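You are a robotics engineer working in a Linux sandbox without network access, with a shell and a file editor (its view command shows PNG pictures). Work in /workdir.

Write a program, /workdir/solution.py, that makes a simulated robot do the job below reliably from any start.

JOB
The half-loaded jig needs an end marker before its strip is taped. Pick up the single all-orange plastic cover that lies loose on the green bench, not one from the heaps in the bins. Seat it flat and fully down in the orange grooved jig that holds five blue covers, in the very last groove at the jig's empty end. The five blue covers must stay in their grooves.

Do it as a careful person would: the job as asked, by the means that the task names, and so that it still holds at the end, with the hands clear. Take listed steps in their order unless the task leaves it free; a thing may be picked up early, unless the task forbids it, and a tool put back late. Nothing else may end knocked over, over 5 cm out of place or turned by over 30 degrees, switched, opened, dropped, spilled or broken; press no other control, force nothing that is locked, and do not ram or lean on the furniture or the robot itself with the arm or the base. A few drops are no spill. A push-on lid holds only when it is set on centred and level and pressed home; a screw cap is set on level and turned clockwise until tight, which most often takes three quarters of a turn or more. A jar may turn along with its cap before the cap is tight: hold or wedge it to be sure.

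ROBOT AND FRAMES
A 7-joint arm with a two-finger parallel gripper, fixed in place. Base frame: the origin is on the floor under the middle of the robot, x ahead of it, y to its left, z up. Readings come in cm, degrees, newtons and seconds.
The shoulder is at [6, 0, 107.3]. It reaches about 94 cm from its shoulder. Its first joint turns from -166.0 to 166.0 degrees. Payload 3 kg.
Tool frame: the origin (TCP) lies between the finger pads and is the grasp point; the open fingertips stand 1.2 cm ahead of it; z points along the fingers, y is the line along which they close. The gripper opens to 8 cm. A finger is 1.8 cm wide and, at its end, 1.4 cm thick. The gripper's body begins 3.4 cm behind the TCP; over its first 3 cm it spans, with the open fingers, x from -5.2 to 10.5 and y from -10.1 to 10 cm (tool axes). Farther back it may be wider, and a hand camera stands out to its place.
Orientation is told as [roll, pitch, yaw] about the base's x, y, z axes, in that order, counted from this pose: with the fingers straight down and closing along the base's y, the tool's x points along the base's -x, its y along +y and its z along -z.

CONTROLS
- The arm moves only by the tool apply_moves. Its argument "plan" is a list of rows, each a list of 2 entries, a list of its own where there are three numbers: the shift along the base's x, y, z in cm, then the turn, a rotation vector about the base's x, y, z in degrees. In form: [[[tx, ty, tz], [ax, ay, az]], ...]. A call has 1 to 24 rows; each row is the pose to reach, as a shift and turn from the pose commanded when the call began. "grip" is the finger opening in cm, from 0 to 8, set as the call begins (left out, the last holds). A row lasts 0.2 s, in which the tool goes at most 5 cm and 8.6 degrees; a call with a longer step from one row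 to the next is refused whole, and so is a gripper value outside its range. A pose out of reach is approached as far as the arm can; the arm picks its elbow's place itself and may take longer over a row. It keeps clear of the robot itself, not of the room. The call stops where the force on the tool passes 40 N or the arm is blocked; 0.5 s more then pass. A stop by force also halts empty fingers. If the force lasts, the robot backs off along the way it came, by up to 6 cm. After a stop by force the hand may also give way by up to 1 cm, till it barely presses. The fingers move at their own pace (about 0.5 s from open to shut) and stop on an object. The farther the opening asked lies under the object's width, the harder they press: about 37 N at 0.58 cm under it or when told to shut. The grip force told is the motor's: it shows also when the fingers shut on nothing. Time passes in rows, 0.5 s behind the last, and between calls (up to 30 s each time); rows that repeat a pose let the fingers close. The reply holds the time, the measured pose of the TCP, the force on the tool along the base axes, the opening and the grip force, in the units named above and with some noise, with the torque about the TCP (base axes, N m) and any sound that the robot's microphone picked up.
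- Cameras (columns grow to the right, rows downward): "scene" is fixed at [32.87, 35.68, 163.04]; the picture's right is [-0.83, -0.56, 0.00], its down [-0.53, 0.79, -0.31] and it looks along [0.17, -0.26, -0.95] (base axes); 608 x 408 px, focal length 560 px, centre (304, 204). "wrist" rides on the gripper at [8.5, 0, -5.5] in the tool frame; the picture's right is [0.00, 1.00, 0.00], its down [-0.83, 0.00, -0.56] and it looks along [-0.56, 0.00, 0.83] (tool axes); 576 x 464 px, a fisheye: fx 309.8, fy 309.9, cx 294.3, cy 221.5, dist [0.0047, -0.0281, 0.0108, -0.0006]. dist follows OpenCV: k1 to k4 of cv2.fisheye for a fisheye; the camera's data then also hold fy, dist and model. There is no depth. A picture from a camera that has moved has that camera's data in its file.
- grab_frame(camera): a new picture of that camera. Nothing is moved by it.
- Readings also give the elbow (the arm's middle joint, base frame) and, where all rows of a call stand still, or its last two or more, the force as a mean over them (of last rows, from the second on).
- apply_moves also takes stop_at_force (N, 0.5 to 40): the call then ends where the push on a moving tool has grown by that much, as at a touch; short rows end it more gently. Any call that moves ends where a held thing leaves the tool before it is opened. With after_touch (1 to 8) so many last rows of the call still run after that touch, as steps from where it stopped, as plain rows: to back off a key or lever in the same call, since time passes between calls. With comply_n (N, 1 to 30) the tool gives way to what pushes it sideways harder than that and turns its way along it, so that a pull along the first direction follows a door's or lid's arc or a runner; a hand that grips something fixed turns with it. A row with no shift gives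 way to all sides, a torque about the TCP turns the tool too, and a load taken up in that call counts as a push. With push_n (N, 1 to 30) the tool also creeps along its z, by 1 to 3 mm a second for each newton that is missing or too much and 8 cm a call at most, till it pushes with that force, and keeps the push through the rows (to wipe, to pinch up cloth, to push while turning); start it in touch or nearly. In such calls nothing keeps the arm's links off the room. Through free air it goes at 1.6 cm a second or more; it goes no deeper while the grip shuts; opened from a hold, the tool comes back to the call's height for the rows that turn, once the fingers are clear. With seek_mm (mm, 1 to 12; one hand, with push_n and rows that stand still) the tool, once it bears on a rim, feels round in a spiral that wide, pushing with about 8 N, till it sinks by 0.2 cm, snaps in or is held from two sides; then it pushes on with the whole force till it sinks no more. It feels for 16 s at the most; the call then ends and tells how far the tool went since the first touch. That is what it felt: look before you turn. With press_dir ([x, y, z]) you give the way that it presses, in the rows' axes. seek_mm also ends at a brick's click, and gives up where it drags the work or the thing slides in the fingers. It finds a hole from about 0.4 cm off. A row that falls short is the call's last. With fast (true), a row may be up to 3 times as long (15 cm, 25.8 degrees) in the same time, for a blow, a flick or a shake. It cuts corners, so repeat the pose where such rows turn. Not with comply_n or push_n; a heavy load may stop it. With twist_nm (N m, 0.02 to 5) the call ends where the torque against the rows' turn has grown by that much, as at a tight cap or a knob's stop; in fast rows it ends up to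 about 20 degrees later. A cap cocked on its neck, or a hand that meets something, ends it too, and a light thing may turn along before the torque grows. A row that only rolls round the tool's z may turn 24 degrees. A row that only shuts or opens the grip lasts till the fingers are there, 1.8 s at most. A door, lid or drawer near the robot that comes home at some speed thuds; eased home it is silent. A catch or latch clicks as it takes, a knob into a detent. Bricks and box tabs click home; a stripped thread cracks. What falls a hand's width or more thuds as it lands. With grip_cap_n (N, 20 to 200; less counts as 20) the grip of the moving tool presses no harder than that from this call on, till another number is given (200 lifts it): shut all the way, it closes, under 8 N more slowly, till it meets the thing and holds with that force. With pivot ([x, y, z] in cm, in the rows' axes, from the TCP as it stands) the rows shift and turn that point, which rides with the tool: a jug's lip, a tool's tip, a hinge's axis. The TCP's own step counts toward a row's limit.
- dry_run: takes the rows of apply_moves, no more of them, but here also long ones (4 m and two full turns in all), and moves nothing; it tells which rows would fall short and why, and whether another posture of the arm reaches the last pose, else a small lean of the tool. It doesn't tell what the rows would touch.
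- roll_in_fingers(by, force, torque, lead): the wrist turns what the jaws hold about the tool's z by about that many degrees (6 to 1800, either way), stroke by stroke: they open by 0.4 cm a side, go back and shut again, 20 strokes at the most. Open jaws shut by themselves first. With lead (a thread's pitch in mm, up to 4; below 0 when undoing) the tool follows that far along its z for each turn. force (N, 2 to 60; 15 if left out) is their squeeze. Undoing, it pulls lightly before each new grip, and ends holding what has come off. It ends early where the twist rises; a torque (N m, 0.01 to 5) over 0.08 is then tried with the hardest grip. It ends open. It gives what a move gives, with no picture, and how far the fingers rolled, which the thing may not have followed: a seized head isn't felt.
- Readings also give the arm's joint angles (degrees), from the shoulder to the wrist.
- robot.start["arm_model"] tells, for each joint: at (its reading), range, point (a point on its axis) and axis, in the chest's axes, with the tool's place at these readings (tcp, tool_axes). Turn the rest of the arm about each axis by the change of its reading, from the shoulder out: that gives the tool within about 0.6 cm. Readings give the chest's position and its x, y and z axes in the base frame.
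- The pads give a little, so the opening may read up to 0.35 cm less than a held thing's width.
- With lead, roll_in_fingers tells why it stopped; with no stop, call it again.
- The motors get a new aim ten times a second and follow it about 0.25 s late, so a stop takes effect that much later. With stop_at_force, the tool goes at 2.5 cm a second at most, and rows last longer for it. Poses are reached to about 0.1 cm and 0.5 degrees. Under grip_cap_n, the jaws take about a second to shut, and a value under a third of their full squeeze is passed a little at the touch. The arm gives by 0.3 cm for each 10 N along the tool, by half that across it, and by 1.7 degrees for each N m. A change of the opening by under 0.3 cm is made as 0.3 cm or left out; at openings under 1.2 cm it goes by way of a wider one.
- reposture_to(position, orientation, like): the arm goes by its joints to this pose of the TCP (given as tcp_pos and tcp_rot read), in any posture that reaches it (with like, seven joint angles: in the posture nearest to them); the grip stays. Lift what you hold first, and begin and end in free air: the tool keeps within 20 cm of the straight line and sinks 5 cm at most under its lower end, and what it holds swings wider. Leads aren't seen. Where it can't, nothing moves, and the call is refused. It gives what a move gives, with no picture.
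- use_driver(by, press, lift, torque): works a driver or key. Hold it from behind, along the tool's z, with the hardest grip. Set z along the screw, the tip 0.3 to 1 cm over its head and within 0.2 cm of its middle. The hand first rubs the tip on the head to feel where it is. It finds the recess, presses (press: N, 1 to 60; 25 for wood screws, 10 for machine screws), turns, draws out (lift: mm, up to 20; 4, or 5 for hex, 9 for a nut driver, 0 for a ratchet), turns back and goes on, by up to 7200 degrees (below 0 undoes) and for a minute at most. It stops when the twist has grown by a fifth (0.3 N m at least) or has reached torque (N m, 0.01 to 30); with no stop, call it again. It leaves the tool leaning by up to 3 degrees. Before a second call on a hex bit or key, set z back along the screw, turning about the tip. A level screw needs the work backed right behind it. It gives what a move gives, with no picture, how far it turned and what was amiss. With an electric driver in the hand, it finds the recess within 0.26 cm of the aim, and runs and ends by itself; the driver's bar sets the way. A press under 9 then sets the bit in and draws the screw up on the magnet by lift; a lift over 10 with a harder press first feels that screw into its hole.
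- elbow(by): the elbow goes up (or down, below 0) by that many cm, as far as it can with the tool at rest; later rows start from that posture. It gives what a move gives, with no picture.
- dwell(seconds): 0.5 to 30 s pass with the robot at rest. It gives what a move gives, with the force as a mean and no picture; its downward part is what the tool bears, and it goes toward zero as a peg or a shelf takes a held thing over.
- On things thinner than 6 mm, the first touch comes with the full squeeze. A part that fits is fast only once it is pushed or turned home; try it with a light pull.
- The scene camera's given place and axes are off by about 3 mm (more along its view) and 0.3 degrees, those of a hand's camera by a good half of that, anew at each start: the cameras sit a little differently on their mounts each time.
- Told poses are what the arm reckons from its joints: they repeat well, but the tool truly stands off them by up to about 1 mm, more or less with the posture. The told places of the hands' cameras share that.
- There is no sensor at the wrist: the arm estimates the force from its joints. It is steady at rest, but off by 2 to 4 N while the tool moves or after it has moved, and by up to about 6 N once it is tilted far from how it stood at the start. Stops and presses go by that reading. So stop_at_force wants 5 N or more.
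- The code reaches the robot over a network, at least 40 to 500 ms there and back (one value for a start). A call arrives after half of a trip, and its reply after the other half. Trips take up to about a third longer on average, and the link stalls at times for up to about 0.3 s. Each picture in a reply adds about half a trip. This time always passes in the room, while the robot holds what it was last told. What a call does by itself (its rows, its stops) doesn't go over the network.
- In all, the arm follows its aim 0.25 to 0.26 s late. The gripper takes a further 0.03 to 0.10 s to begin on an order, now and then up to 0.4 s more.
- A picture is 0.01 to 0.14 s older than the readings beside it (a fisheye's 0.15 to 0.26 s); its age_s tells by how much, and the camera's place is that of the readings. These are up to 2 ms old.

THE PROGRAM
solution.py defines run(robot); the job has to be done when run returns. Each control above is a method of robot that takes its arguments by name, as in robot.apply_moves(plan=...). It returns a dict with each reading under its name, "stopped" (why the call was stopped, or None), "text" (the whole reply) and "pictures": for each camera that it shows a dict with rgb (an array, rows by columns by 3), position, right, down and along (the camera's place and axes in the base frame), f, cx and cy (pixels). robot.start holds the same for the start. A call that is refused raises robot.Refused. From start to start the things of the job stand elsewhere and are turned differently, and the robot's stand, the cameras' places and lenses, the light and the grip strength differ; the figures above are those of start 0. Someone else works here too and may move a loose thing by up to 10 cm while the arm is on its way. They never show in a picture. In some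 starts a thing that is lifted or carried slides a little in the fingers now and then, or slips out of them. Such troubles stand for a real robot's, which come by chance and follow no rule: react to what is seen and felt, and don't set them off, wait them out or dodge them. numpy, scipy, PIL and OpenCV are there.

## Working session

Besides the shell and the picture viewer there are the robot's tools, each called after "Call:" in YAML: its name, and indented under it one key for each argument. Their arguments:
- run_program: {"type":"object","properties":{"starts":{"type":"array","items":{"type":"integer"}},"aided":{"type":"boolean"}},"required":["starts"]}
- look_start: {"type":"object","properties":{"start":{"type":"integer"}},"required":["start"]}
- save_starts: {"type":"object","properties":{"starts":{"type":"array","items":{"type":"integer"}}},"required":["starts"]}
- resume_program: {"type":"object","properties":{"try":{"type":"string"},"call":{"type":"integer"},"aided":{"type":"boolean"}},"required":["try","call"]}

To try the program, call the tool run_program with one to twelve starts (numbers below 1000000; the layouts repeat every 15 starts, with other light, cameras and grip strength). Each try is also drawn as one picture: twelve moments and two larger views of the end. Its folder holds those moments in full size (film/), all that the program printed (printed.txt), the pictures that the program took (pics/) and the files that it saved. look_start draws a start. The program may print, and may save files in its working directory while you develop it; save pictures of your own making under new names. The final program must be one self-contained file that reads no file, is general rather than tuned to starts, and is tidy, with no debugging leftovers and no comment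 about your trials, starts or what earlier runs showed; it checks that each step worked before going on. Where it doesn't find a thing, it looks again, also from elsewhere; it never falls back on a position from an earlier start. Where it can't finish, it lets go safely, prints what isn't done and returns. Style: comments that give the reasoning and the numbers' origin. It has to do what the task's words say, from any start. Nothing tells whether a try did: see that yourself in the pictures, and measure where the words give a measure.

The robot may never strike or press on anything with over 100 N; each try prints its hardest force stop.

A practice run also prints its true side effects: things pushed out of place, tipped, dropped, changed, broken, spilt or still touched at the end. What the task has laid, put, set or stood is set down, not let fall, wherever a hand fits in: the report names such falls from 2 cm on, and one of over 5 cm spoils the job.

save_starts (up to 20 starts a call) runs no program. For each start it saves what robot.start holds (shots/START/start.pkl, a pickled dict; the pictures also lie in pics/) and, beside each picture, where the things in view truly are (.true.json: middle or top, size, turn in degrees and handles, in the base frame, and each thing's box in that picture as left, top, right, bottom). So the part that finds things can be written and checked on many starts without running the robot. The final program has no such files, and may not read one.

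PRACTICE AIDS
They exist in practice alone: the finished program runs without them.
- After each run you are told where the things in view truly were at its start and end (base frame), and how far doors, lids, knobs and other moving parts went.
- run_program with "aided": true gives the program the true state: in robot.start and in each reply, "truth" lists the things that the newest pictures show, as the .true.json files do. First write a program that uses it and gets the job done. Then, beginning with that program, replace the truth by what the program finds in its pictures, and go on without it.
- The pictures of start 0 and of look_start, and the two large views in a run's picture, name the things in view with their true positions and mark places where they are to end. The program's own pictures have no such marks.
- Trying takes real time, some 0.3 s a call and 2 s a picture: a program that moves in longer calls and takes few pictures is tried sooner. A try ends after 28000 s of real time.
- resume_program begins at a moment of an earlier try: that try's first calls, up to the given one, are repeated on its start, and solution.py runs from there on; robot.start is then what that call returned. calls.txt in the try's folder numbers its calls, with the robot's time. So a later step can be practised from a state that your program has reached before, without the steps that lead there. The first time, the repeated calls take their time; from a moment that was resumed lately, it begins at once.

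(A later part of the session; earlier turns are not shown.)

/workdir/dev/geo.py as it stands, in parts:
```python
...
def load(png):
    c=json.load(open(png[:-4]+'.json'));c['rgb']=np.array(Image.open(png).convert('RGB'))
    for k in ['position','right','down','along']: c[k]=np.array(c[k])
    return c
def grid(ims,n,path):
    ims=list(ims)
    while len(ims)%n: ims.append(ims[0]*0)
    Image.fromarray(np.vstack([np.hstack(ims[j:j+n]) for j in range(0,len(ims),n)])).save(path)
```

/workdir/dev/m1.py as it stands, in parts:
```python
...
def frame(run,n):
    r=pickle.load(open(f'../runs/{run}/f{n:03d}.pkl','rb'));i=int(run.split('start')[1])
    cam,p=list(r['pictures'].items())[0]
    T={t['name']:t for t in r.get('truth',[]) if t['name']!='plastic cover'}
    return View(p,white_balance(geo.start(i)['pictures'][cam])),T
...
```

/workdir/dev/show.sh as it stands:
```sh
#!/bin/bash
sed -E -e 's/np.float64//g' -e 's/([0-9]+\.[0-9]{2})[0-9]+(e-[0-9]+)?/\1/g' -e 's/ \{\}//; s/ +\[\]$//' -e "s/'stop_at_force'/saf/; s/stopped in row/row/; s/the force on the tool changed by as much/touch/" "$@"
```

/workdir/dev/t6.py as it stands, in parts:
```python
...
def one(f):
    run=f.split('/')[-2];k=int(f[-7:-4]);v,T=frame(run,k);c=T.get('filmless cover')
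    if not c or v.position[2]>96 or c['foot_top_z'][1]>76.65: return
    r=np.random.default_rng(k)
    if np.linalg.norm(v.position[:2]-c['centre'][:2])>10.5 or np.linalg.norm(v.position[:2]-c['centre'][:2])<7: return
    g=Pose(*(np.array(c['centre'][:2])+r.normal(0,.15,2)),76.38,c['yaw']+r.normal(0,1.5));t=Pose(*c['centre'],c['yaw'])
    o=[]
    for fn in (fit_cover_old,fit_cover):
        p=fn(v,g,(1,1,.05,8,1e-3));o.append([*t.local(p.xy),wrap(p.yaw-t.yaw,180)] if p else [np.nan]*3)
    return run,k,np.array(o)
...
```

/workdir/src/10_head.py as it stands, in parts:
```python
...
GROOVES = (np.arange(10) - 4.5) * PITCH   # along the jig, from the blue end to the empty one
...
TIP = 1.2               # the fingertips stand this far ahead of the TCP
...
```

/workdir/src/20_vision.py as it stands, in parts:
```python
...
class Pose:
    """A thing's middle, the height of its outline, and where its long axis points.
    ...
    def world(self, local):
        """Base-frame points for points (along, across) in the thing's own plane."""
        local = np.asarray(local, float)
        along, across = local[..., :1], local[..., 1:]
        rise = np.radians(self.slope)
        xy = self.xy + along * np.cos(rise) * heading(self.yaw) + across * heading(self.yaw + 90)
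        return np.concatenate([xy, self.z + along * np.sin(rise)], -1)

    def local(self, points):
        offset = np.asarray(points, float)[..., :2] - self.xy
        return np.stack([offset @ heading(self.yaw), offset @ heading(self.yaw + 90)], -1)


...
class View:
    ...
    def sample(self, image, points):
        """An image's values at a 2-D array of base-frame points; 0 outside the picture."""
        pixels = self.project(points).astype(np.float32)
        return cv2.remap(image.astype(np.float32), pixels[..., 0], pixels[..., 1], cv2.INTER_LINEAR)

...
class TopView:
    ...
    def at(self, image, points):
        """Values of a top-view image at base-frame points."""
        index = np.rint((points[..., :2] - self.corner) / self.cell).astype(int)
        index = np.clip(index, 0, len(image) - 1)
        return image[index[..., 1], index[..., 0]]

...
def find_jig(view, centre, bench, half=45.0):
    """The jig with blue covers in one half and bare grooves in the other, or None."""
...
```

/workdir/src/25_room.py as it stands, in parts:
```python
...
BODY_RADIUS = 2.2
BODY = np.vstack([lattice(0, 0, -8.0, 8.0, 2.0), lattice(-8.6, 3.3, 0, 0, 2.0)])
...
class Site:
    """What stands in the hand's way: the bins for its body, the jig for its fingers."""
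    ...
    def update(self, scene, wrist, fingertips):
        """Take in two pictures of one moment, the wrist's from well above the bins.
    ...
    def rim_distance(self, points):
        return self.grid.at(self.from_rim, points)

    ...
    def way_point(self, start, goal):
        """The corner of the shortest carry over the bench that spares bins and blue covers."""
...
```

```bash
cd /workdir; cat src/20_vision.py
```

```text
# ---------------------------------------------------------------- geometry

def heading(yaw):
    return np.array([np.cos(np.radians(yaw)), np.sin(np.radians(yaw))])


def wrap(angle, period=360.0):
    return (angle + period / 2) % period - period / 2


def lattice(x0, x1, y0, y1, step):
    """Points that fill a rectangle, its border included."""
    xs = np.linspace(x0, x1, max(2, round((x1 - x0) / step) + 1))
    ys = np.linspace(y0, y1, max(2, round((y1 - y0) / step) + 1))
    return np.stack(np.meshgrid(xs, ys), -1).reshape(-1, 2)


@dataclass
class Pose:
    """A thing's middle, the height of its outline, and where its long axis points.

    The jig's axis points to its empty end. A slope above 0 lifts the end that the
    axis points to.
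    """
    x: float
    y: float
    z: float
    yaw: float
    slope: float = 0.0

    @property
    def xy(self):
        return np.array([self.x, self.y])

    def world(self, local):
        """Base-frame points for points (along, across) in the thing's own plane."""
        local = np.asarray(local, float)
        along, across = local[..., :1], local[..., 1:]
        rise = np.radians(self.slope)
        xy = self.xy + along * np.cos(rise) * heading(self.yaw) + across * heading(self.yaw + 90)
        return np.concatenate([xy, self.z + along * np.sin(rise)], -1)

    def local(self, points):
        offset = np.asarray(points, float)[..., :2] - self.xy
        return np.stack([offset @ heading(self.yaw), offset @ heading(self.yaw + 90)], -1)


def box_distance(pose, length, width, points):
    """Distance of points from a rectangle, below 0 inside it."""
    out = np.abs(pose.local(points)) - [length / 2, width / 2]
    return np.linalg.norm(np.maximum(out, 0), axis=-1) + np.minimum(out.max(-1), 0)


def jig_outline():
    """Points and outward normals on the long sides and the four ears of the jig's top.

    The notches between the ears are left out: a cover beside one would pass for its edge.
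    """
    rows = []
    for side in (-1, 1):
        rows += [(x, side * JIG_W / 2, 0, side) for x in np.linspace(-7.8, 7.8, 40)]
        for ear in (-1, 1):
            rows += [(side * JIG_L / 2, ear * y, side, 0) for y in np.linspace(2.35, 3.15, 9)]
    return np.array(rows, float)


def cover_outline():
    """Points and outward normals on the cover's rim: two straights, two half circles."""
    radius, straight = COVER_W / 2, (COVER_L - COVER_W) / 2
    rows = []
    for side in (-1, 1):
        rows += [(x, side * radius, 0, side) for x in np.linspace(-straight, straight, 25)]
        for angle in np.linspace(-70, 70, 15):
            nx, ny = heading(angle)
            rows.append((side * (straight + radius * nx), radius * ny, side * nx, ny))
    return np.array(rows, float)


JIG_OUTLINE, COVER_OUTLINE = jig_outline(), cover_outline()


# ---------------------------------------------------------------- pictures

def white_balance(picture):
    """Channel gains that make the picture's dull parts (floor, arm, fingers) grey."""
    rgb = cv2.blur(np.asarray(picture["rgb"], np.float32)[..., :3], (5, 5)).reshape(-1, 3)
    high, low = rgb.max(1), rgb.min(1)
    dull = rgb[(high - low < 0.35 * high) & (high > 50) & (high < 235)]
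    if len(dull) < 2000:
        return np.ones(3, np.float32)
    return np.median(dull.mean(1, keepdims=True) / dull, axis=0)


class View:
    """One picture: its camera model and its colour classes."""

    def __init__(self, picture, gains):
        self.cam = picture
        self.position = np.array(picture["position"], float)
        self.axes = np.array([picture["right"], picture["down"], picture["along"]], float)
        self.rgb = np.asarray(picture["rgb"], np.float32)[..., :3] * gains
        self.r, self.g, self.b = cv2.split(cv2.GaussianBlur(self.rgb, (0, 0), 0.7))

    def project(self, points):
        x, y, z = np.moveaxis((np.asarray(points, float) - self.position) @ self.axes.T, -1, 0)
        radius = np.hypot(x, y) + 1e-9
        if self.cam.get("model") == "fisheye":
            angle = np.arctan2(radius, z)
            bend = sum(k * angle ** (2 * i + 2) for i, k in enumerate(self.cam["dist"]))
            scale = np.where(angle < 1.4, angle * (1 + bend), 9.0) / radius
        else:
            scale = 1 / np.maximum(z, 1e-3)
        return np.stack([self.cam["cx"] + self.cam["f"] * scale * x,
                         self.cam["cy"] + self.cam.get("fy", self.cam["f"]) * scale * y], -1)

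    def sample(self, image, points):
        """An image's values at a 2-D array of base-frame points; 0 outside the picture."""
        pixels = self.project(points).astype(np.float32)
        return cv2.remap(image.astype(np.float32), pixels[..., 0], pixels[..., 1], cv2.INTER_LINEAR)

    # The classes are ratios between channels, so that exposure matters little. Orange is
    # kept wide, since it turns pale yellow where it is overexposed.
    @cached_property
    def orange(self):
        r, g, b = self.r, self.g, self.b
        return (r - b > 0.13 * r + 10) & (r - g > 0.15 * (r - b)) & (g - b > -0.1 * r)

    @cached_property
    def blue(self):
        return (self.b - self.r > 0.2 * self.b + 10) & (self.b - self.g > 0.08 * (self.b - self.r))

    @cached_property
    def bin_blue(self):
        """The bins' blue has less green in it than the covers' film."""
        return self.blue & (self.g - self.r < 0.55 * (self.b - self.r))

    @cached_property
    def lit_blue(self):
        """Bright enough for a bin's rim; its walls, which seem wider from above, are darker."""
        return self.b > 0.8 * np.percentile(self.b[self.bin_blue], 70) if self.bin_blue.any() else self.blue

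    @cached_property
    def green(self):
        return (self.g - self.r > 0.15 * self.g + 3) & (self.g > self.b)

    @cached_property
    def linear(self):
        """The colours in linear light (display gamma 2.2), where white sheen just adds."""
        return (self.rgb / 255) ** 2.2

    @cached_property
    def warmth(self):
        """High on lit orange; low on the jig's shaded walls, the bench and its glare."""
        r, _, b = cv2.split(self.linear)
        return r - b

    @cached_property
    def hue(self):
        """0 for red, 1 for yellow."""
        r, g, b = cv2.split(cv2.GaussianBlur(self.linear, (0, 0), 1.0))
        return (g - b) / np.maximum(r - b, 1e-4)


class TopView:
    """A square, level patch of the world as a View shows it."""

    def __init__(self, view, centre, z, half, cell):
        self.view, self.cell, self.z = view, cell, z
        self.corner = np.asarray(centre, float)[:2] - half
        ticks = np.arange(0, 2 * half + cell / 2, cell)
        self.xy = self.corner + np.stack(np.meshgrid(ticks, ticks), -1)
        points = np.dstack([self.xy, np.full(self.xy.shape[:2], z)])
        self.pixels = view.project(points).astype(np.float32)

    def warp(self, image):
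        return cv2.remap(image.astype(np.float32), self.pixels, None, cv2.INTER_LINEAR)

    def mask(self, image):
        return self.warp(image) > 0.5

    def at(self, image, points):
        """Values of a top-view image at base-frame points."""
        index = np.rint((points[..., :2] - self.corner) / self.cell).astype(int)
        index = np.clip(index, 0, len(image) - 1)
        return image[index[..., 1], index[..., 0]]

    def silhouette(self, jig):
        """What the jig, top and walls, takes up of this view."""
        eye = self.view.position
        rays = [eye[:2] + (self.xy - eye[:2]) * (z - eye[2]) / (self.z - eye[2])
                for z in np.linspace(jig.z - JIG_H, jig.z, 3)]
        return box_distance(jig, JIG_L, JIG_W, rays).min(0) < 0.1

    def disc(self, radius):
        size = 2 * round(radius / self.cell) + 1
        return cv2.getStructuringElement(cv2.MORPH_ELLIPSE, (size, size))

    def grown(self, mask, radius):
        return cv2.dilate(mask.astype(np.uint8), self.disc(radius)) > 0

    def closed(self, mask, radius):
        return cv2.morphologyEx(mask.astype(np.uint8), cv2.MORPH_CLOSE, self.disc(radius)) > 0

    def opened(self, mask, radius):
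        return cv2.morphologyEx(mask.astype(np.uint8), cv2.MORPH_OPEN, self.disc(radius)) > 0

    def blobs(self, mask, least, most):
        """The connected parts of a mask with an area (cm2) between these limits."""
        count, labels, stats, _ = cv2.connectedComponentsWithStats(mask.astype(np.uint8))
        areas = stats[:, cv2.CC_STAT_AREA] * self.cell ** 2
        return [labels == i for i in range(1, count) if least <= areas[i] <= most]


def find_edges(view, image, outline, pose, reach):
    """Where `image` falls off along each normal of an outline, within `reach` of it.

    Gives the indices of the outline points that have such an edge, and its offsets.
    """
    spacing = 0.02
    steps = np.arange(-reach - 0.2, reach + 0.21, spacing)
    rays = pose.world(outline[:, None, :2] + steps[:, None] * outline[:, None, 2:])
    pixels = view.project(rays)
    in_picture = ((pixels > 1) & (pixels < np.array(image.shape[::-1]) - 2)).all((1, 2))
    level = cv2.GaussianBlur(view.sample(image, rays), (0, 0), 2.0, sigmaY=1e-3)
    fall = -np.gradient(level, axis=1)
    margin = round(0.2 / spacing)
    peak = fall[:, margin:-margin].argmax(1) + margin
    rows = np.arange(len(outline))
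    inner, outer = level[rows, peak - margin], level[rows, peak + margin]
    # Contrast is judged ray by ray, as the hand's shadow takes up to 9/10 of the light.
    clear = (inner > 0.03 * np.percentile(inner, 80) + 1e-4) & (outer < 0.6 * inner)
    use = np.flatnonzero(in_picture & clear & (peak > margin) & (peak < len(steps) - margin - 1))
    return use, steps[peak[use]]


def fit_outline(view, image, outline, guess, freedom, reaches):
    """Lay an outline on the edges of `image`. Gives the pose and which points met an edge.

    `freedom` is the prior spread of x, y, z, yaw and slope; `reaches` are the search
    distances of the rounds. A sixth unknown is how many pixels blur has moved all edges out.
    """
    first = np.array([guess.x, guess.y, guess.z, guess.yaw, guess.slope])
    pose, change = guess, np.zeros(6)
    met = np.zeros(len(outline), bool)
    for reach in reaches:
        use, offsets = find_edges(view, image, outline, pose, reach)
        met[:] = False
        if len(use) < 12:
            break
        points, normals = outline[use, :2], outline[use, 2:]
        edges = view.project(pose.world(points + offsets[:, None] * normals))
        here = view.project(pose.world(points))
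        tangent = view.project(pose.world(points + normals[:, ::-1] * [0.01, -0.01])) - here
        outward = tangent[:, ::-1] * [1, -1] / np.linalg.norm(tangent, axis=1, keepdims=True)
        outward *= np.sign(((view.project(pose.world(points + 0.01 * normals)) - here) * outward).sum(1))[:, None]

        def misses(change):
            model = view.project(Pose(*(first + change[:5] * freedom)).world(points))
            return ((model - edges) * outward).sum(1) + 0.3 * change[5]

        def residuals(change):
            miss = misses(change)   # Cauchy-damped from a pixel on, so that strays count little
            return np.concatenate([np.sign(miss) * np.sqrt(np.log1p(miss ** 2)), change])

        change = least_squares(residuals, change, max_nfev=30).x
        pose = Pose(*(first + change[:5] * freedom))
        met[use] = np.abs(misses(change)) < 1.5
    return pose, met


def find_jig(view, centre, bench, half=45.0):
    """The jig with blue covers in one half and bare grooves in the other, or None."""
    top = TopView(view, centre, bench + JIG_H, half, 0.2)
    orange, blue = top.mask(view.orange), top.mask(view.blue)
    blue = top.closed(blue, 0.5)   # bridges the ribs and the glints on the film
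    solid = top.closed(orange | blue, 0.3)
    blue_part, bare_part = lattice(-7.0, -0.5, -2.5, 2.5, 0.7), lattice(0.6, 7.2, -3.0, 3.0, 0.7)
    around = JIG_OUTLINE[::3, :2] + 1.6 * JIG_OUTLINE[::3, 2:]
    best, best_score = None, 0.72
    for blob in top.blobs(blue, 22, 60):   # five covers side by side fill 7.2 x 6.2 cm
        for yaw in np.arange(0, 360, 3.0):
            middle = top.xy[blob].mean(0) - GROOVES[2] * heading(yaw)
            pose = Pose(*middle, top.z, yaw)
            score = (top.at(blue, pose.world(blue_part)).mean()
                     * top.at(orange, pose.world(bare_part)).mean()
                     * (1 - 0.7 * top.at(solid, pose.world(around)).mean()))
            if score > best_score:
                best, best_score = pose, score
    return best and refine_jig(view, best, (1.0, 0.6, 0.3))


def refine_jig(view, guess, reaches, height_freedom=0.2):
    """The jig fitted to the edges of its top face, or None if it is not at the guess."""
    jig, met = fit_outline(view, view.warmth, JIG_OUTLINE, guess,
                           (1, 1, height_freedom, 5, 1e-3), reaches)
    nx, ny = JIG_OUTLINE[met, 2:].T
    # Both long sides and the empty end must be seen, for they fix the last groove.
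    if min((ny > 0).sum(), (ny < 0).sum()) < 8 or (nx > 0).sum() < 6:
        return None
    return jig


def groove(jig, index=-1):
    """The pose of a cover that lies fully down in that groove."""
    x, y, z = jig.world([GROOVES[index], 0.0])
    return Pose(x, y, z - GROOVE_DEPTH + COVER_RIM, jig.yaw - 90)


def find_cover_on_bench(view, centre, bench, jig=None, half=45.0):
    """A lone orange bar of the cover's size with bench around it, or None.

    The covers in the bins fail this: they have no green around them.
    """
    top = TopView(view, centre, bench + COVER_RIM, half, 0.15)
    orange, blue, green = top.mask(view.orange), top.mask(view.blue), top.mask(view.green)
    red_level, green_level = top.warp(view.r), top.warp(view.g)
    pictured = np.pad(top.mask(np.ones_like(view.r))[1:-1, 1:-1], 1)
    # Against the jig or the amber tape (hue 0.8, the cover's 0.3) it shows once they are cut away.
    hidden = top.silhouette(jig) if jig else np.zeros_like(orange)
    orange, blue = orange & ~hidden, blue & ~hidden
    masks = top.closed(orange, 0.15), top.opened(orange & (top.warp(view.hue) < 0.55), 0.3)
    best, best_misfit = None, 1.0
    for blob in (blob for mask in masks for blob in top.blobs(mask, 4.0, 13.0)):   # it covers 7.7 cm2
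        points = top.xy[blob]
        middle = points.mean(0)
        edge = top.grown(blob, 0.5) & ~blob
        ring = top.grown(blob, 2.5) & ~blob & ~edge
        # Parts of jigs make orange bars too: where cut off, beside blue covers, or as
        # side walls, which are darker than the bench. Glare may whiten much of the
        # bench, hence only a fifth of it need be green.
        if (not pictured[edge].all() or blue[edge].mean() > 0.15 or green[ring].mean() < 0.2
                or np.median(red_level[blob]) < np.median(green_level[ring & green])):
            continue
        spread, axes = np.linalg.eigh(np.cov(points.T))
        width, length = np.sqrt(spread * 12) * [1.02, 1.04]   # a bar's sides, for rounded ends
        # Blur and the cover's own side add about 0.2 cm to its width; the jig may hide 0.4.
        slack = 0.4 * (hidden[edge].mean() > 0.15)
        misfit = np.linalg.norm([(length - COVER_L) / 1.1, (width - COVER_W - 0.2 + slack / 2) / (0.6 + slack / 2),
                                 (orange | blue)[ring].mean() / 0.6, np.linalg.norm(middle - centre[:2]) / 80])
        if misfit < best_misfit:
            best, best_misfit = Pose(*middle, top.z, np.degrees(np.arctan2(axes[1, 1], axes[0, 1]))), misfit
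    return best


def coverness(view, jig):
    """1 where a picture has the cover's colour, 0 on the jig's top and off orange.

    The cover's plastic is redder: its hue is about 0.72 of the jig's in the same light.
    """
    bare = jig.world(lattice(0.6, 7.2, -3.3, 3.3, 0.3))[None]
    seen = view.sample(view.orange, bare) > 0.99
    if seen.sum() < 30:
        return np.zeros_like(view.r)
    jig_hue = np.percentile(view.sample(view.hue, bare)[seen], 60)
    return view.orange * np.clip((0.93 - view.hue / jig_hue) / 0.2, 0, 1)


def find_cover_by_jig(view, jig):
    """The cover on the jig, leaning on it or lying close beside it, or None.

    The camera must be low and over the jig: the hand's shade then keeps the two oranges
    from bleaching, and the jig's side walls, as red as the cover, are hidden.
    """
    top = TopView(view, jig.xy, jig.z + COVER_RIM / 2, 14.0, 0.1)
    image = top.warp(coverness(view, jig)) * (box_distance(jig, JIG_L, JIG_W, top.xy) < 5.5)
    patch = lattice(-4, 4, -4, 4, top.cell).reshape(81, 81, 2)
    best, best_score = None, 0.4   # thin red seams, as round the blue covers, reach about 0.2
    for yaw in np.arange(0, 180, 3.0):
        outside = box_distance(Pose(0, 0, 0, yaw), COVER_L - COVER_W, 0, patch) - COVER_W / 2
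        bar, fringe = outside < 0, (outside > 0.15) & (outside < 0.65)
        score = cv2.filter2D(image, -1, bar / bar.sum() - fringe / fringe.sum())
        if score.max() > best_score:
            best, best_score = Pose(*top.xy.reshape(-1, 2)[score.argmax()], top.z, yaw), score.max()
    if best is None:
        return None
    # Only a cover that lies flat on the jig is seen at its full length at this height.
    filled = min(top.at(image, best.world(side * lattice(2.3, 2.9, -0.3, 0.3, 0.1))).mean() for side in (-1, 1))
    if filled > 0.4 and box_distance(jig, JIG_L, JIG_W, best.xy) < 0:
        return best
    # Else each end that is not well over the jig is down on the bench, further along its ray.
    ends, eye = best.world([[-2.5, 0], [2.5, 0]]), view.position
    down = box_distance(jig, JIG_L, JIG_W, ends) > -0.8
    ends[down] = eye + (ends[down] - eye) * (jig.z - JIG_H + COVER_RIM - eye[2]) / (top.z - eye[2])
    dx, dy, dz = ends[1] - ends[0]
    return Pose(*ends.mean(0), np.degrees(np.arctan2(dy, dx)), np.degrees(np.arctan2(dz, np.hypot(dx, dy))))


def fit_cover(view, guess, freedom):
    """The cover fitted to its rim against the bench, or None if it is not at the guess."""
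    core = lattice(-2.4, 2.4, -0.3, 0.3, 0.2)
    on_orange = view.sample(view.orange, guess.world(core)[None]) > 0.99
    if on_orange.sum() < 10:
        return None
    # In the hand's shade the amber tape passes for orange, but is yellower than the cover.
    own_hue = np.percentile(view.sample(view.hue, guess.world(core)[None])[on_orange], 75)
    image = cv2.GaussianBlur((view.orange & (view.hue < own_hue + 0.2)).astype(np.float32), (0, 0), 0.8)
    # Seen aslant, its thickness makes it about 0.25 cm wider than its rim.
    outline = COVER_OUTLINE + COVER_OUTLINE[:, 3:] * [0, 0.125, 0, 0]
    cover, met = fit_outline(view, image, outline, guess, freedom, (1.0, 0.5, 0.3, 0.25))
    return cover if met.mean() > 0.55 and view.sample(image, cover.world(core)[None]).mean() > 0.5 else None


def shows_keel(view, cover):
    """Whether a close picture shows the fine lines that run along the cover's underside."""
    along, across = np.arange(-2.2, 2.2, 0.03), np.arange(-0.9, 0.91, 0.03)
    points = cover.world(np.stack(np.meshgrid(along, across), -1))
    profile = np.log(view.sample(view.rgb[..., 1], points) + 5).mean(1)
    # The third derivative passes lines and drops the face's broad glints. It comes to
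    # 0.002 at most on the face and to 0.003 or more on the underside.
    lines = gaussian_filter1d(profile, 1.5, order=3)[np.abs(across) < 0.25]
    return np.sqrt(np.mean(lines ** 2)) > 0.0027


def blue_covers_in_place(view, jig):
    """How many of the first grooves show a blue cover from end to end."""
    strip = lattice(-2.6, 2.6, -0.35, 0.35, 0.1)
    count = 0
    for index in range(BLUE_COUNT):
        points = groove(jig, index).world(strip)[None]
        # Glints whiten parts of the film, so the test is for no orange and some blue.
        count += view.sample(view.orange, points).mean() < 0.15 and view.sample(view.blue, points).mean() > 0.3
    return count
```

```bash
cd /workdir; ls dev; cat dev/mk.sh; cat dev/shim.py 2>/dev/null; cat dev/inj.py; cat dev/e8.py; cat dev/sum.py; cat dev/p.py
```

```text
base.py
d1.py
draft_job.py
e1.py
e2.py
e3.py
e4.py
e5.py
e6.py
e7.py
e8.py
f1.py
faces.pkl
g1.py
g2.py
g3.py
geo.py
inj.py
lib.py
m1.py
m2.py
m3.py
m4.py
m5.py
m_scene_0.png
m_scene_8.png
m_wrist_0.png
m_wrist_8.png
mk.sh
mont.py
o.png
o1.png
old_job_width.py
p.py
quiet.py
r1.py
r2.py
r3.py
r4.py
r5.py
r6.py
s1.py
shim.py
show.sh
sum.py
sum.sh
t1.py
t2.py
t3.py
t4.py
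t5.py
t6.py
t7.py
v1.py
v2.py
v3.py
v4.py
#!/bin/bash
# dev build: src + shim (+ optional extra)
cd /workdir
{ cat src/*.py; cat dev/shim.py; echo "_run=run"; echo "def run(robot): _run(Spy(robot))"; for f in "$@"; do cat $f; done; } > solution.py
python -m py_compile solution.py && echo ok

# ---- dev shim
import builtins, pickle
_L=open('log.txt','w')
def log(*a): builtins.print(*a,file=_L,flush=True)
class Spy:
    def __init__(s,r): s.r=r;s.start=r.start;s.Refused=r.Refused;s.n=0;s.truth={};s.note(r.start)
    def note(s,r):
        for t in r.get('truth',[]) or []:
            if t['name']!='plastic cover': s.truth[t['name'].split()[0]+(t['name'][-1] if 'jig number' in t['name'] else '')]=t
        s.fresh=any(t['name'].startswith('filmless') for t in r.get('truth',[]) or [])
    def tr(s):
        c=s.truth.get('filmless');g=s.truth.get('tenth')
        if not c or not g: return ''
        G=Pose(*g['top'],g['yaw']);l=G.local(c['centre'])
        return 'T%s %s y%d t%d z%s rel(%.1f,%.1f)'%('' if s.fresh else '(old)',c['centre'],c['yaw'],c['tilt'],c['foot_top_z'],*l)
    def __getattr__(s,n):
        f=getattr(s.r,n)
        def call(**k):
            r=f(**k);s.n+=1
            if n=='grab_frame':
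                s.note(r);pickle.dump(r,open('f%03d.pkl'%s.n,'wb'));log('  [%d] look'%s.n,k['camera'],s.tr())
            elif 'tcp_pos' in r:
                log('  [%d] t=%.0f'%(s.n,r['clock']),r['tcp_pos'],r['tcp_rot'],'F',r['contact_force'],'w',r['width'],r['gripper_force'],{a:b for a,b in k.items() if a!='plan'},(r['stopped'] or '')[:60],[l for l in r['text'].split('\n') if 'sound' in l or 'heard' in l])
            return r
        return call
# dev: drop the cover at awkward places, K times, then let the job finish
ATTEMPTS=36
_carry=Job.carry
def _inj(self,xy,yaw):
    if not hasattr(self,'rng'):
        self.rng=np.random.default_rng(int(self.hand.robot.start['pictures']['wrist']['rgb'].sum())%100000+SEED);self.k=0
    if self.k>=K or self.face_down: return _carry(self,xy,yaw)
    self.k+=1;r=self.rng
    while True:
        p=self.jig.world([r.uniform(*ALONG),r.uniform(*ACROSS)])[:2];y=self.hand.reachable_yaw(p,self.jig.yaw+r.uniform(-TURN,TURN))
        if y is None: continue
        h=Pose(*p,0,y)
        if self.site.rim_distance(h.world(lattice(0,0,-5.4,5.4,1))).min()<1.6: continue
        if self.site.blue_distance(h.world(lattice(0,0,-3.1,3.1,1))).min()<1.5: continue
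        if self.site.room(h,7.6,False)>0 and self.site.jig_distance(p)>2: continue
        break
    self.hand.to_height(self.level(CARRY_H));
    if self.site.rim_distance(p)<6.5:
        self.hand.move(self.at(self.hand.position,9.5));self.hand.move(self.at(p,9.5),y);self.hand.to_height(self.level(CARRY_H))
    else: _carry(self,p,y)
    log('INJECT',self.k,self.jig.local(p),y-self.jig.yaw)
    self.hand.grip(8);self.hand.look()
    return False
Job.carry=_inj
def run(robot):
    R=Spy(robot);H=Hand(R);last={}
    def cov():
        H.look()
        if not R.fresh:
            p=H.position.copy();H.move([*p[:2],90],H.yaw);H.look()
        c=dict(R.truth['filmless'])
        if not R.fresh:
            log('RES stale');v=H.look();p=find_cover_on_bench(v,H.position[:2],76,None,16);p=fit_cover(v,p,(1,1,.05,8,1e-3)) or p
            c.update(centre=[p.x,p.y,76.2],yaw=p.yaw,tilt=-180)
        return c
    H.to_height(100)
    c=R.truth['filmless'];H.move([*c['centre'][:2],101],100);cov()
    H.move([*R.truth['filmless']['centre'][:2],88]);H.to_height(82);cov()
    def ends(p):
        for _ in range(4):
            H.move([*H.position[:2],83]);c=cov();xy=c['centre'][:2];y=100+wrap(c['yaw']+90-100,180)
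            H.move([*xy,83],y,p,grip=7.6);H.to_height(78.4,stop_at_force=8);z=H.feel_down(77);H.grip(0);w=H.opening
            H.to_height(78.5,step=.5)
            if abs(H.opening-6.1)<.4: return c,z,w
            log('RES grip failed',p,z,w,H.opening);H.grip(7.6)
        raise SystemExit
    home=np.array([64.,7.])
    down=False;todo=list(VAR)
    for _ in range(2*len(VAR)+3):
        if not todo: break
        p1,p2,lift=todo.pop(0) if down else (-35,68,0)
        c,z,w=ends(p1)
        H.move([*home,78.5],100,p1,step=1.5);ok=H.move([*home,78.5 if p2<56 else 80.5],100,p2);w2=H.opening;H.look();t=R.truth['filmless']
        ok2=H.to_height(76.5,stop_at_force=6,step=.15);z2=H.measured[2]
        if lift: H.to_height(z2+lift)
        H.look();t=R.truth['filmless'];H.grip(7.6);H.to_height(82);H.move([*home,83]);d=cov();down=d['tilt']>90 or not R.fresh
        log('RES',p1,p2,lift,'z',z,z2,ok,'w',w,w2,'tilt',c['tilt'],'held',t['tilt'],t['foot_top_z'],'->',d['tilt'],np.round(np.array(d['centre'][:2])-home,1),round(wrap(d['yaw']-10,180)))
import sys,re
for d in sys.argv[1:]:
  print('==',d);last='';out=[];n=''
  for l in open(d+'/log.txt'):
    l=l.rstrip().replace('np.float64','').replace('np.float32','')
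    l=re.sub(r'-?\d\.\d+e-\d+','0',l);l=re.sub(r'(\d+\.\d)\d+',lambda m:'%.1f'%float(m.group(0)) if 'PRESS' not in l else '%.2f'%float(m.group(0)),l);l=re.sub(r'Pose|[xyz]=|yaw=|slope=|[(),]|array','',l);l=re.sub(r' +',' ',l)
    if ' look ' in l: last=re.sub(r' z\[.*\]','',l.split('wrist')[-1].split('scene')[-1]);n=l.split(']')[0].strip()+']';continue
    if l.startswith(' ['):
        if 'left the tool' in l or 'passe' in l or 'blocked' in l: out.append(re.sub(r'\] \[.*\}','',l)[:110])
        continue
    if l.startswith((' cover',' jig',' held',' inspect')): continue
    if l.startswith('ATTEMPT'): out.append('\n'+n+l.replace('ATTEMPT','').replace('on_jig False','').replace('on_jig True','ON').replace('down False','').replace('blocked False','').replace(' True','').rstrip()+' |'+last)
    elif l.startswith('INJECT'): out.append('\n'+l)
    else: out.append(re.sub(r'DRAG .*\[','DRAG [',l)[:60])
  L=' ;'.join(out).split('\n');k=0
  for i,x in enumerate(L):
    key=lambda s:s.split('|')[-1][:38]
    if i>1 and key(x)==key(L[i-1])==key(L[i-2]): k+=1;continue
    if k: print('   ...',k,'more');k=0
    print(x[:210])
  if k: print('   ...',k,'more')
  print(open(d+'/printed.txt').read().strip()[-90:])
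VAR=[(-35,50,0),(-30,50,0),(-30,45,0),(-25,45,0),(-20,45,0),(45,-35,0),(45,-30,0),(40,-30,0),(-30,50,0),(-30,55,0)]
```

View /workdir/start0/pics/000_scene.png

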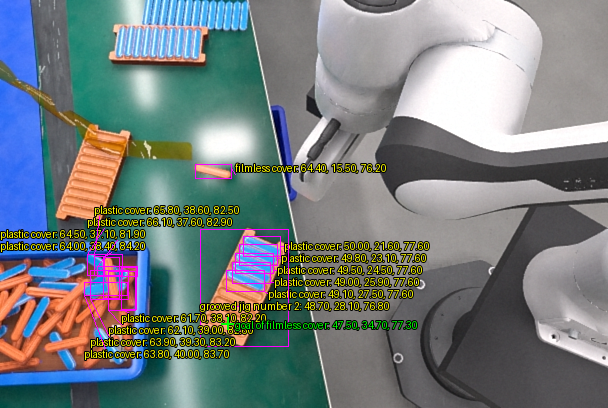

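```bash
cd /workdir; ls runs | tr '\n' ' ' | head -c 2500; echo; cat dev/lib.py | head -40; cat dev/m1.py; cat dev/g2.py; cat dev/r1.py | head -40
```

```text
002_start0 003_start0 004_start0 004_start1 005_start0 005_start1 005_start2 005_start3 005_start4 005_start7 008_start0 008_start3 009_start0 009_start1 009_start10 009_start11 009_start12 009_start13 009_start14 009_start17 009_start5 009_start6 009_start8 009_start9 010_start0 010_start17 011_start0 011_start1 011_start5 011_start6 012_start0 012_start12 012_start17 012_start18 012_start19 012_start20 012_start21 012_start22 012_start23 012_start24 012_start5 012_start6 013_start0 014_start0 014_start13 014_start2 014_start3 014_start8 014_start9 015_start19 015_start21 015_start22 015_start5 016_start21 016_start26 016_start27 016_start5 017_start0 018_start0 019_start0 020_start0 021_start0 022_start0 022_start28 022_start5 023_start0 024_start0 025_start0 
import glob
exec(''.join(open(f).read() for f in sorted(glob.glob('/workdir/src/*.py'))))
import geo,pickle,json,time
def overlay(v,poses,scale=1,crop=None):
    im=v.rgb.astype(np.uint8).copy()
    if scale!=1: im=cv2.resize(im,None,fx=scale,fy=scale,interpolation=cv2.INTER_CUBIC)
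    for p,o in poses:
        if p is None: continue
        for u in (v.project(p.world(o[:,:2]))+.5)*scale-.5:
            cv2.circle(im,(int(round(u[0])),int(round(u[1]))),1 if scale>1 else 0,(255,255,0),-1)
    if crop is not None:
        x,y,w,h=[int(k*scale) for k in crop]
        im=np.pad(im,((h,h),(w,w),(0,0)))[y+h-h//2:y+h-h//2+h,x+w-w//2:x+w-w//2+w]
    return im
def classes(v):
    im=np.zeros(v.rgb.shape,np.uint8)+60
    im[v.green]=(0,150,0);im[v.orange]=(255,140,0);im[v.blue]=(0,100,255);return im
def SV(i,cam):
    p=geo.start(i)['pictures'][cam]; return View(p,white_balance(p))
from lib import *
import re
def frames(run,tags):
    out=[]
    L=open(f'../runs/{run}/log.txt').read()
    for n,tag in re.findall(r'PIC (\d+) (\w+)',L):
        if tag in tags: out.append((int(n),tag))
    return out
def frame(run,n):
    r=pickle.load(open(f'../runs/{run}/f{n:03d}.pkl','rb'));i=int(run.split('start')[1])
    cam,p=list(r['pictures'].items())[0]
    T={t['name']:t for t in r.get('truth',[]) if t['name']!='plastic cover'}
    return View(p,white_balance(geo.start(i)['pictures'][cam])),T
if __name__=='__main__':
  ims=[]
  for run in ['014_start0','014_start2','014_start3','014_start8','014_start9','014_start13']:
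    i=int(run.split('start')[1]);s=SV(i,'scene');w,T=frame(run,frames(run,['over'])[0][0])
    jig=find_jig(w,w.position[:2],76) or find_jig(s,s.position[:2],76)
    im=None
    for k,v in enumerate((s,w)):
        top=TopView(v,jig.xy,83.5,30,.15)
        deep=v.blue&(v.g-v.r<0.55*(v.b-v.r))
        if im is None: im=np.zeros(top.xy.shape[:2]+(3,),np.uint8)
        im[...,2 if k else 0]=255*top.mask(deep)
        if k==0: im[...,1]=90*top.mask(v.green)
    J1=Pose(24.6,64.3,0,145.5)
    for p in jig.world(J1.local(np.array([[13.8,79.6],[32.5,76.3]]))):
        cv2.circle(im,tuple(np.rint((p[:2]-top.corner)/top.cell).astype(int).tolist()),3,(255,255,0),-1)
    body=np.vstack([lattice(-2.8,2.8,-10.1,10.1,1.4),lattice(-10.5,5.2,-1.6,1.6,1)])
    for p in Pose(*groove(jig).xy,0,jig.yaw).world(body):
        cv2.circle(im,tuple(np.rint((p[:2]-top.corner)/top.cell).astype(int).tolist()),1,(255,255,255),-1)
    ims.append(im[::-1].copy())
  geo.grid(ims,3,'o.png')
from m1 import *
import sys
ims=[]
for a in sys.argv[1:]:
    run,n=a.split(':');v,T=frame(run,int(n));im=v.rgb.clip(0,255).astype(np.uint8)[...,::-1].copy()
    im=cv2.resize(im,(576,464));cv2.putText(im,a,(5,20),0,.6,(0,255,255),2);ims.append(im)
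while len(ims)%3: ims.append(ims[0]*0)
cv2.imwrite('o.png',np.vstack([np.hstack(ims[i:i+3]) for i in range(0,len(ims),3)]))
from geo import *
ims=[]
for i in [0,15,4,19,3,5]:
    T=truth(i);g=T['tenth groove of jig 2']
    ims.append(rect(start(i)['pictures']['scene'],g['top'],g['yaw']-55,76.0,80,50,8))
grid(ims,2,'/workdir/dev/o.png')
```

```bash
cd /workdir/dev; cat geo.py | head -50; ls ../runs/016_start26; bash show.sh ../runs/016_start26/log.txt | head -70
```

```text
import pickle,json,numpy as np,cv2,glob,os
from PIL import Image
def project(c,P):
    d=np.asarray(P,float)-np.array(c['position'])
    x=d@np.array(c['right']);y=d@np.array(c['down']);z=d@np.array(c['along'])
    if c.get('model')=='fisheye':
        r=np.hypot(x,y)+1e-12;t=np.arctan2(r,z);k=c['dist']
        td=t*(1+k[0]*t**2+k[1]*t**4+k[2]*t**6+k[3]*t**8)
        return np.stack([c['cx']+c['f']*td*x/r,c['cy']+c['fy']*td*y/r],-1)
    return np.stack([c['cx']+c['f']*x/z,c['cy']+c['f']*y/z],-1)
def rect(c,ctr,yaw,z,w,h,s):
    u=(np.arange(int(w*s))+.5)/s-w/2;v=h/2-(np.arange(int(h*s))+.5)/s
    U,V=np.meshgrid(u,v);a=np.radians(yaw)
    P=np.stack([ctr[0]+U*np.cos(a)-V*np.sin(a),ctr[1]+U*np.sin(a)+V*np.cos(a),U*0+z],-1)
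    m=project(c,P).astype(np.float32)
    return cv2.remap(c['rgb'],m[...,0],m[...,1],cv2.INTER_CUBIC)
def start(i): return pickle.load(open(f'/workdir/shots/{i}/start.pkl','rb'))
def truth(i):
    T={}
    for cam in ['scene','wrist']:
        for t in json.load(open(f'/workdir/shots/{i}/pics/000_{cam}.true.json'))['things']:
            if t['name']!='plastic cover': T[t['name']]=t
    return T
def load(png):
    c=json.load(open(png[:-4]+'.json'));c['rgb']=np.array(Image.open(png).convert('RGB'))
    for k in ['position','right','down','along']: c[k]=np.array(c[k])
    return c
def grid(ims,n,path):
    ims=list(ims)
    while len(ims)%n: ims.append(ims[0]*0)
    Image.fromarray(np.vstack([np.hstack(ims[j:j+n]) for j in range(0,len(ims),n)])).save(path)
calls.txt
f001.pkl
f003.pkl
f004.pkl
f006.pkl
f007.pkl
f009.pkl
f012.pkl
f015.pkl
f018.pkl
f026.pkl
f029.pkl
f030.pkl
f039.pkl
f040.pkl
f042.pkl
f045.pkl
f048.pkl
f051.pkl
f058.pkl
f061.pkl
f062.pkl
f071.pkl
f072.pkl
f081.pkl
f082.pkl
f091.pkl
f092.pkl
f094.pkl
f097.pkl
f100.pkl
f103.pkl
f111.pkl
f114.pkl
f115.pkl
f124.pkl
f125.pkl
f127.pkl
f130.pkl
f133.pkl
f136.pkl
f141.pkl
f148.pkl
f154.pkl
f157.pkl
f158.pkl
film
film.png
log.txt
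pics
printed.txt
solution.py
  [1] look scene T [31.4, 58.5, 76.2] y159 t0 z[76.0, 76.5] rel(9.0,-20.9)
  [2] t=5 [12.55, 60.62, 102.16] [-0.2, 0.1, 145.5] F [-0.6, -3.0, 0.2] w 8.01 0.1 {'grip': 8.0}
  [3] look wrist T [31.4, 58.5, 76.2] y159 t0 z[76.0, 76.5] rel(9.0,-20.9)
  [4] look scene T [31.4, 58.5, 76.2] y159 t0 z[76.0, 76.5] rel(9.0,-20.9)
   jig Pose(x=(14.59), y=(59.39), z=(77.44), yaw=(145.38), slope=(-9.75))
  [5] t=8 [31.89, 58.01, 102.03] [-0.1, 0.0, 145.4] F [-1.0, -0.7, 2.4] w 8.01 0.1 {'grip': 8.0}
  [6] look wrist T [31.4, 58.5, 76.2] y159 t0 z[76.0, 76.5] rel(9.0,-20.9)
  [7] look scene T [31.4, 58.5, 76.2] y159 t0 z[76.0, 76.5] rel(9.0,-20.9)
ATTEMPT Pose(x=(31.42), y=(58.54), z=(76.22), yaw=(158.42), slope=0.0) on_jig False room 3.37 68.42 down False blocked False
  [8] t=11 [31.41, 58.57, 88.06] [0.2, 0.2, 68.7] F [0.8, -1.3, 1.0] w 7.6 0.0 {'grip': 7.6}
  [9] look wrist T [31.4, 58.5, 76.2] y159 t0 z[76.0, 76.5] rel(9.0,-20.9)
   cover Pose(x=(31.55), y=(58.56), z=(76.24), yaw=(158.96), slope=(-7.43))
  [10] t=12 [31.51, 58.52, 88.06] [0.2, 0.1, 68.8] F [-0.1, -2.1, 1.1] w 7.6 0.1
  [11] t=16 [31.53, 58.57, 81.34] [0.1, 0.1, 68.8] F [-0.1, -0.7, 1.9] w 7.6 0.0 {saf: 8.0}
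  [12] look wrist T [31.4, 58.5, 76.2] y159 t0 z[76.0, 76.5] rel(9.0,-20.9)
   cover Pose(x=(31.55), y=(58.62), z=(76.27), yaw=(158.96), slope=(-7.77))
  [13] t=17 [31.53, 58.57, 81.34] [0.1, 0.1, 68.8] F [-0.1, -0.7, 2.1] w 7.6 0.1
  [14] t=19 [31.56, 58.61, 77.98] [0.1, 0.1, 68.8] F [-0.5, -0.7, 2.5] w 7.6 0.0 {saf: 8.0}
  [15] look wrist T [31.4, 58.5, 76.2] y159 t0 z[76.0, 76.5] rel(9.0,-20.9)
   cover Pose(x=(31.53), y=(58.64), z=(76.28), yaw=(158.99), slope=(4.48))
  [16] t=20 [31.56, 58.61, 77.99] [0.1, 0.1, 68.8] F [-0.5, -0.8, 2.4] w 7.6 0.0
  [17] t=25 [31.52, 58.62, 77.23] [0.0, 0.1, 69.2] F [0.1, -2.6, 1.6] w 7.6 0.1 {saf: 6.0} row 18: touch
  [18] look wrist T [31.4, 58.5, 76.2] y159 t0 z[76.0, 76.5] rel(9.0,-20.9)
   cover Pose(x=(31.46), y=(58.49), z=(76.37), yaw=(158.95), slope=(-1.58))
  [19] t=27 [31.54, 58.62, 77.24] [0.0, 0.1, 69.2] F [0.4, -1.5, 1.1] w 6.05 31.3 {'grip': 0.0}
  [20] t=28 [31.52, 58.6, 81.53] [0.0, 0.1, 69.2] F [0.9, -0.9, -1.6] w 6.05 31.1
  [21] t=29 [31.52, 58.6, 81.51] [0.0, 0.1, 69.2] F [0.9, -0.8, -1.7] w 6.05 30.9
  [22] t=31 [31.53, 58.6, 86.71] [0.0, 0.1, 69.2] F [-0.8, -1.6, -0.6] w 6.05 31.4
  [23] t=33 [21.61, 67.06, 86.71] [-0.3, -0.2, 129.1] F [-0.1, -0.2, -0.4] w 6.05 30.8
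  [24] t=34 [21.61, 67.08, 81.51] [-0.3, -0.2, 129.1] F [0.0, -1.9, 1.4] w 6.05 30.9
INJECT 1 [ -1.41 -10.31] -15.96
  [25] t=36 [21.62, 67.09, 81.52] [0.1, 0.1, 129.0] F [0.1, -1.8, 1.0] w 7.96 0.1 {'grip': 8}
  [26] look wrist T [21.7, 66.9, 76.2] y-141 t0 z[76.0, 76.5] rel(10.3,-8.1)
  [27] t=38 [21.56, 67.06, 88.24] [0.1, 0.0, 129.0] F [0.3, -1.7, 0.2] w 7.96 0.0
  [28] t=39 [21.64, 67.04, 102.24] [-0.2, -0.1, 145.3] F [-0.3, 0.0, -0.5] w 7.96 0.1 {'grip': 8.0}
  [29] look wrist T [21.7, 66.9, 76.2] y-141 t0 z[76.0, 76.5] rel(10.3,-8.1)
  [30] look scene T [21.7, 66.9, 76.2] y-141 t0 z[76.0, 76.5] rel(10.3,-8.1)
ATTEMPT Pose(x=(21.73), y=(66.91), z=(76.41), yaw=(-141.45), slope=0.0) on_jig False room -0.04 128.54 down False blocked False
   DRAG (Pose(x=(20.63), y=(66.04), z=0, yaw=(130.0), slope=0.0), array([ 4., -2.]))
  [31] t=41 [20.62, 66.01, 88.22] [0.1, 0.1, 130.0] F [0.4, 1.0, 1.3] w 0.0 24.1 {'grip': 0.0}
  [32] t=46 [20.64, 66.03, 78.6] [0.1, 0.1, 130.0] F [-1.8, -0.5, 1.3] w 0.0 24.0 {saf: 8.0}
  [33] t=51 [20.62, 66.03, 77.68] [0.1, 0.1, 130.0] F [0.7, -2.2, 2.5] w 0.0 24.2 {saf: 6.0} row 20: touch
  [34] t=52 [22.53, 65.1, 77.73] [0.0, -0.3, 129.5] F [1.6, -1.0, -1.4] w 0.0 0.0 {'push_n': 7.0} row 7: the force on the tool passed its limit at
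  [35] t=54 [22.31, 65.22, 79.75] [-0.1, -0.3, 129.7] F [0.6, -1.2, -0.8] w 0.0 0.0
  [36] t=56 [22.31, 65.22, 79.75] [-0.1, -0.3, 129.7] F [0.6, -1.1, -0.8] w 3.5 0.0 {'grip': 3.5}
  [37] t=57 [22.25, 65.23, 88.21] [0.0, -0.3, 129.6] F [0.9, 0.2, -1.1] w 3.5 0.0
  [38] t=59 [25.68, 64.94, 102.2] [-0.1, -0.2, 145.4] F [-0.4, -1.1, 0.0] w 7.99 0.0 {'grip': 8.0}
  [39] look wrist T [22.4, 66.6, 76.2] y-141 t0 z[76.0, 76.5] rel(10.5,-8.9)
  [40] look scene T [22.4, 66.6, 76.2] y-141 t0 z[76.0, 76.5] rel(10.5,-8.9)
ATTEMPT Pose(x=(22.49), y=(66.61), z=(76.41), yaw=(-140.29), slope=0.0) on_jig False room 0.20 129.70 down False blocked False
  [41] t=61 [22.46, 66.6, 88.2] [-0.3, 0.1, 130.0] F [-0.7, -2.0, -0.1] w 7.58 0.0 {'grip': 7.6}
  [42] look wrist T [22.4, 66.6, 76.2] y-141 t0 z[76.0, 76.5] rel(10.5,-8.9)
   cover Pose(x=(22.47), y=(66.61), z=(76.39), yaw=(-140.62), slope=(-7.28))
  [43] t=62 [22.38, 66.58, 88.25] [-0.3, 0.0, 129.6] F [-0.2, -1.3, -0.4] w 7.58 0.0
  [44] t=66 [22.48, 66.64, 81.49] [-0.3, 0.0, 129.6] F [0.8, -1.2, 2.1] w 7.58 0.1 {saf: 8.0}
  [45] look wrist T [22.4, 66.6, 76.2] y-141 t0 z[76.0, 76.5] rel(10.5,-8.9)
   cover Pose(x=(22.37), y=(66.62), z=(76.37), yaw=(-140.56), slope=(6.01))
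  [46] t=67 [22.37, 66.65, 81.49] [-0.3, 0.0, 129.6] F [0.7, -1.7, 2.3] w 7.58 0.1
  [47] t=69 [22.29, 66.63, 78.09] [-0.3, 0.1, 129.6] F [0.0, -0.4, 2.1] w 7.58 0.0 {saf: 8.0}
  [48] look wrist T [22.4, 66.6, 76.2] y-141 t0 z[76.0, 76.5] rel(10.5,-8.9)
   cover Pose(x=(22.34), y=(66.64), z=(76.36), yaw=(-140.59), slope=(2.59))
  [49] t=70 [22.3, 66.63, 78.1] [-0.3, 0.0, 129.6] F [0.0, -0.5, 2.1] w 7.58 0.0
  [50] t=76 [22.39, 66.65, 77.2] [-0.1, 0.0, 129.6] F [0.6, -0.9, 1.7] w 7.6 0.1 {saf: 6.0} row 22: touch
  [51] look wrist T [22.4, 66.6, 76.2] y-141 t0 z[76.0, 76.5] rel(10.5,-8.9)
   cover Pose(x=(22.34), y=(66.65), z=(76.34), yaw=(-140.32), slope=(1.94))
  [52] t=78 [22.25, 66.69, 77.21] [0.0, 0.0, 129.6] F [0.2, -0.7, 1.1] w 6.05 31.2 {'grip': 0.0}
  [53] t=79 [22.33, 66.69, 81.52] [0.0, 0.0, 129.6] F [0.1, -0.9, -2.2] w 6.05 31.1
  [54] t=80 [22.33, 66.69, 81.51] [0.0, 0.0, 129.6] F [0.1, -0.9, -2.1] w 6.05 30.5
  [55] t=83 [22.53, 65.54, 81.44] [0.1, 0.1, -158.0] F [1.0, -0.5, -0.1] w 6.05 31.0
  [56] t=84 [22.77, 64.39, 81.46] [0.1, 0.1, -158.1] F [1.3, -2.0, -0.7] w 6.05 30.8
```

```bash
cd /workdir/dev; cat > k1.py <<'EOF'
from m1 import *
def site_of(run,pairs=((3,4),(6,7))):
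    site=None
    for a,b in pairs:
        w,T=frame(run,a);s,_=frame(run,b)
        if site is None:
            jig=find_jig(w,w.position[:2],76) or find_jig(s,s.position[:2],76);site=Site(jig)
        r=pickle.load(open(f'../runs/{run}/f{a:03d}.pkl','rb'))
        tcp=np.array(r['tcp_pos']) if 'tcp_pos' in r else None
        if tcp is None:
            ax=w.axes;x=-0.83*ax[1]-0.56*ax[2];z=-0.56*ax[1]+0.83*ax[2];tcp=w.position-8.5*x+5.5*z
        site.update(s,w,tcp-[0,0,TIP])
    return site,s,w,T
def draw(site,s,S=12,A=(-30,22),C=(-32,14)):
    jig=site.jig
    al=np.arange(A[0],A[1],1/S);ac=np.arange(C[1],C[0],-1/S)
    L=np.stack(np.meshgrid(al,ac),-1);P=jig.world(L);P[...,2]=76
    im=np.stack([s.sample(s.rgb[...,k],P) for k in range(3)],-1).clip(0,255).astype(np.uint8)
    d=site.rim_distance(P);im[d<0.05]=(im[d<0.05]*.4+np.array([150,0,150])).clip(0,255)
    b=site.grid.at(site.bare,P);im[~b]=(im[~b]*.6).astype(np.uint8)
    def px(p):
        l=jig.local(np.asarray(p));return (int((l[0]-A[0])*S),int((C[1]-l[1])*S))
    for a in range(-30,22,10): cv2.line(im,((a-A[0])*S,0),((a-A[0])*S,8),(255,255,0));cv2.putText(im,str(a),((a-A[0])*S,22),0,.4,(255,255,0))
    for c in range(-30,14,10): cv2.putText(im,str(c),(0,(C[1]-c)*S),0,.4,(255,255,0))
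    return im,px
if __name__=='__main__':
  ims=[]
  for run in ['016_start26','016_start27','016_start21','016_start5']:
    site,s,w,T=site_of(run);im,px=draw(site,s)
    c=np.array(T['filmless cover']['centre'][:2]) if 'filmless cover' in T else None
    st=site.jig.world([GROOVES[-1],0])[:2]
    for p in Pose(*st,0,site.jig.yaw).world(BODY): cv2.circle(im,px(p),int(BODY_RADIUS*12),(255,255,255),1)
    if c is not None:
        k=site.way_point(c,st);cv2.line(im,px(c),px(k),(255,0,0),2);cv2.line(im,px(st),px(k),(255,0,0),2)
    ims.append(im)
  geo.grid(ims,2,'o.png')
EOF
python k1.py
```

```text
(no output)
```

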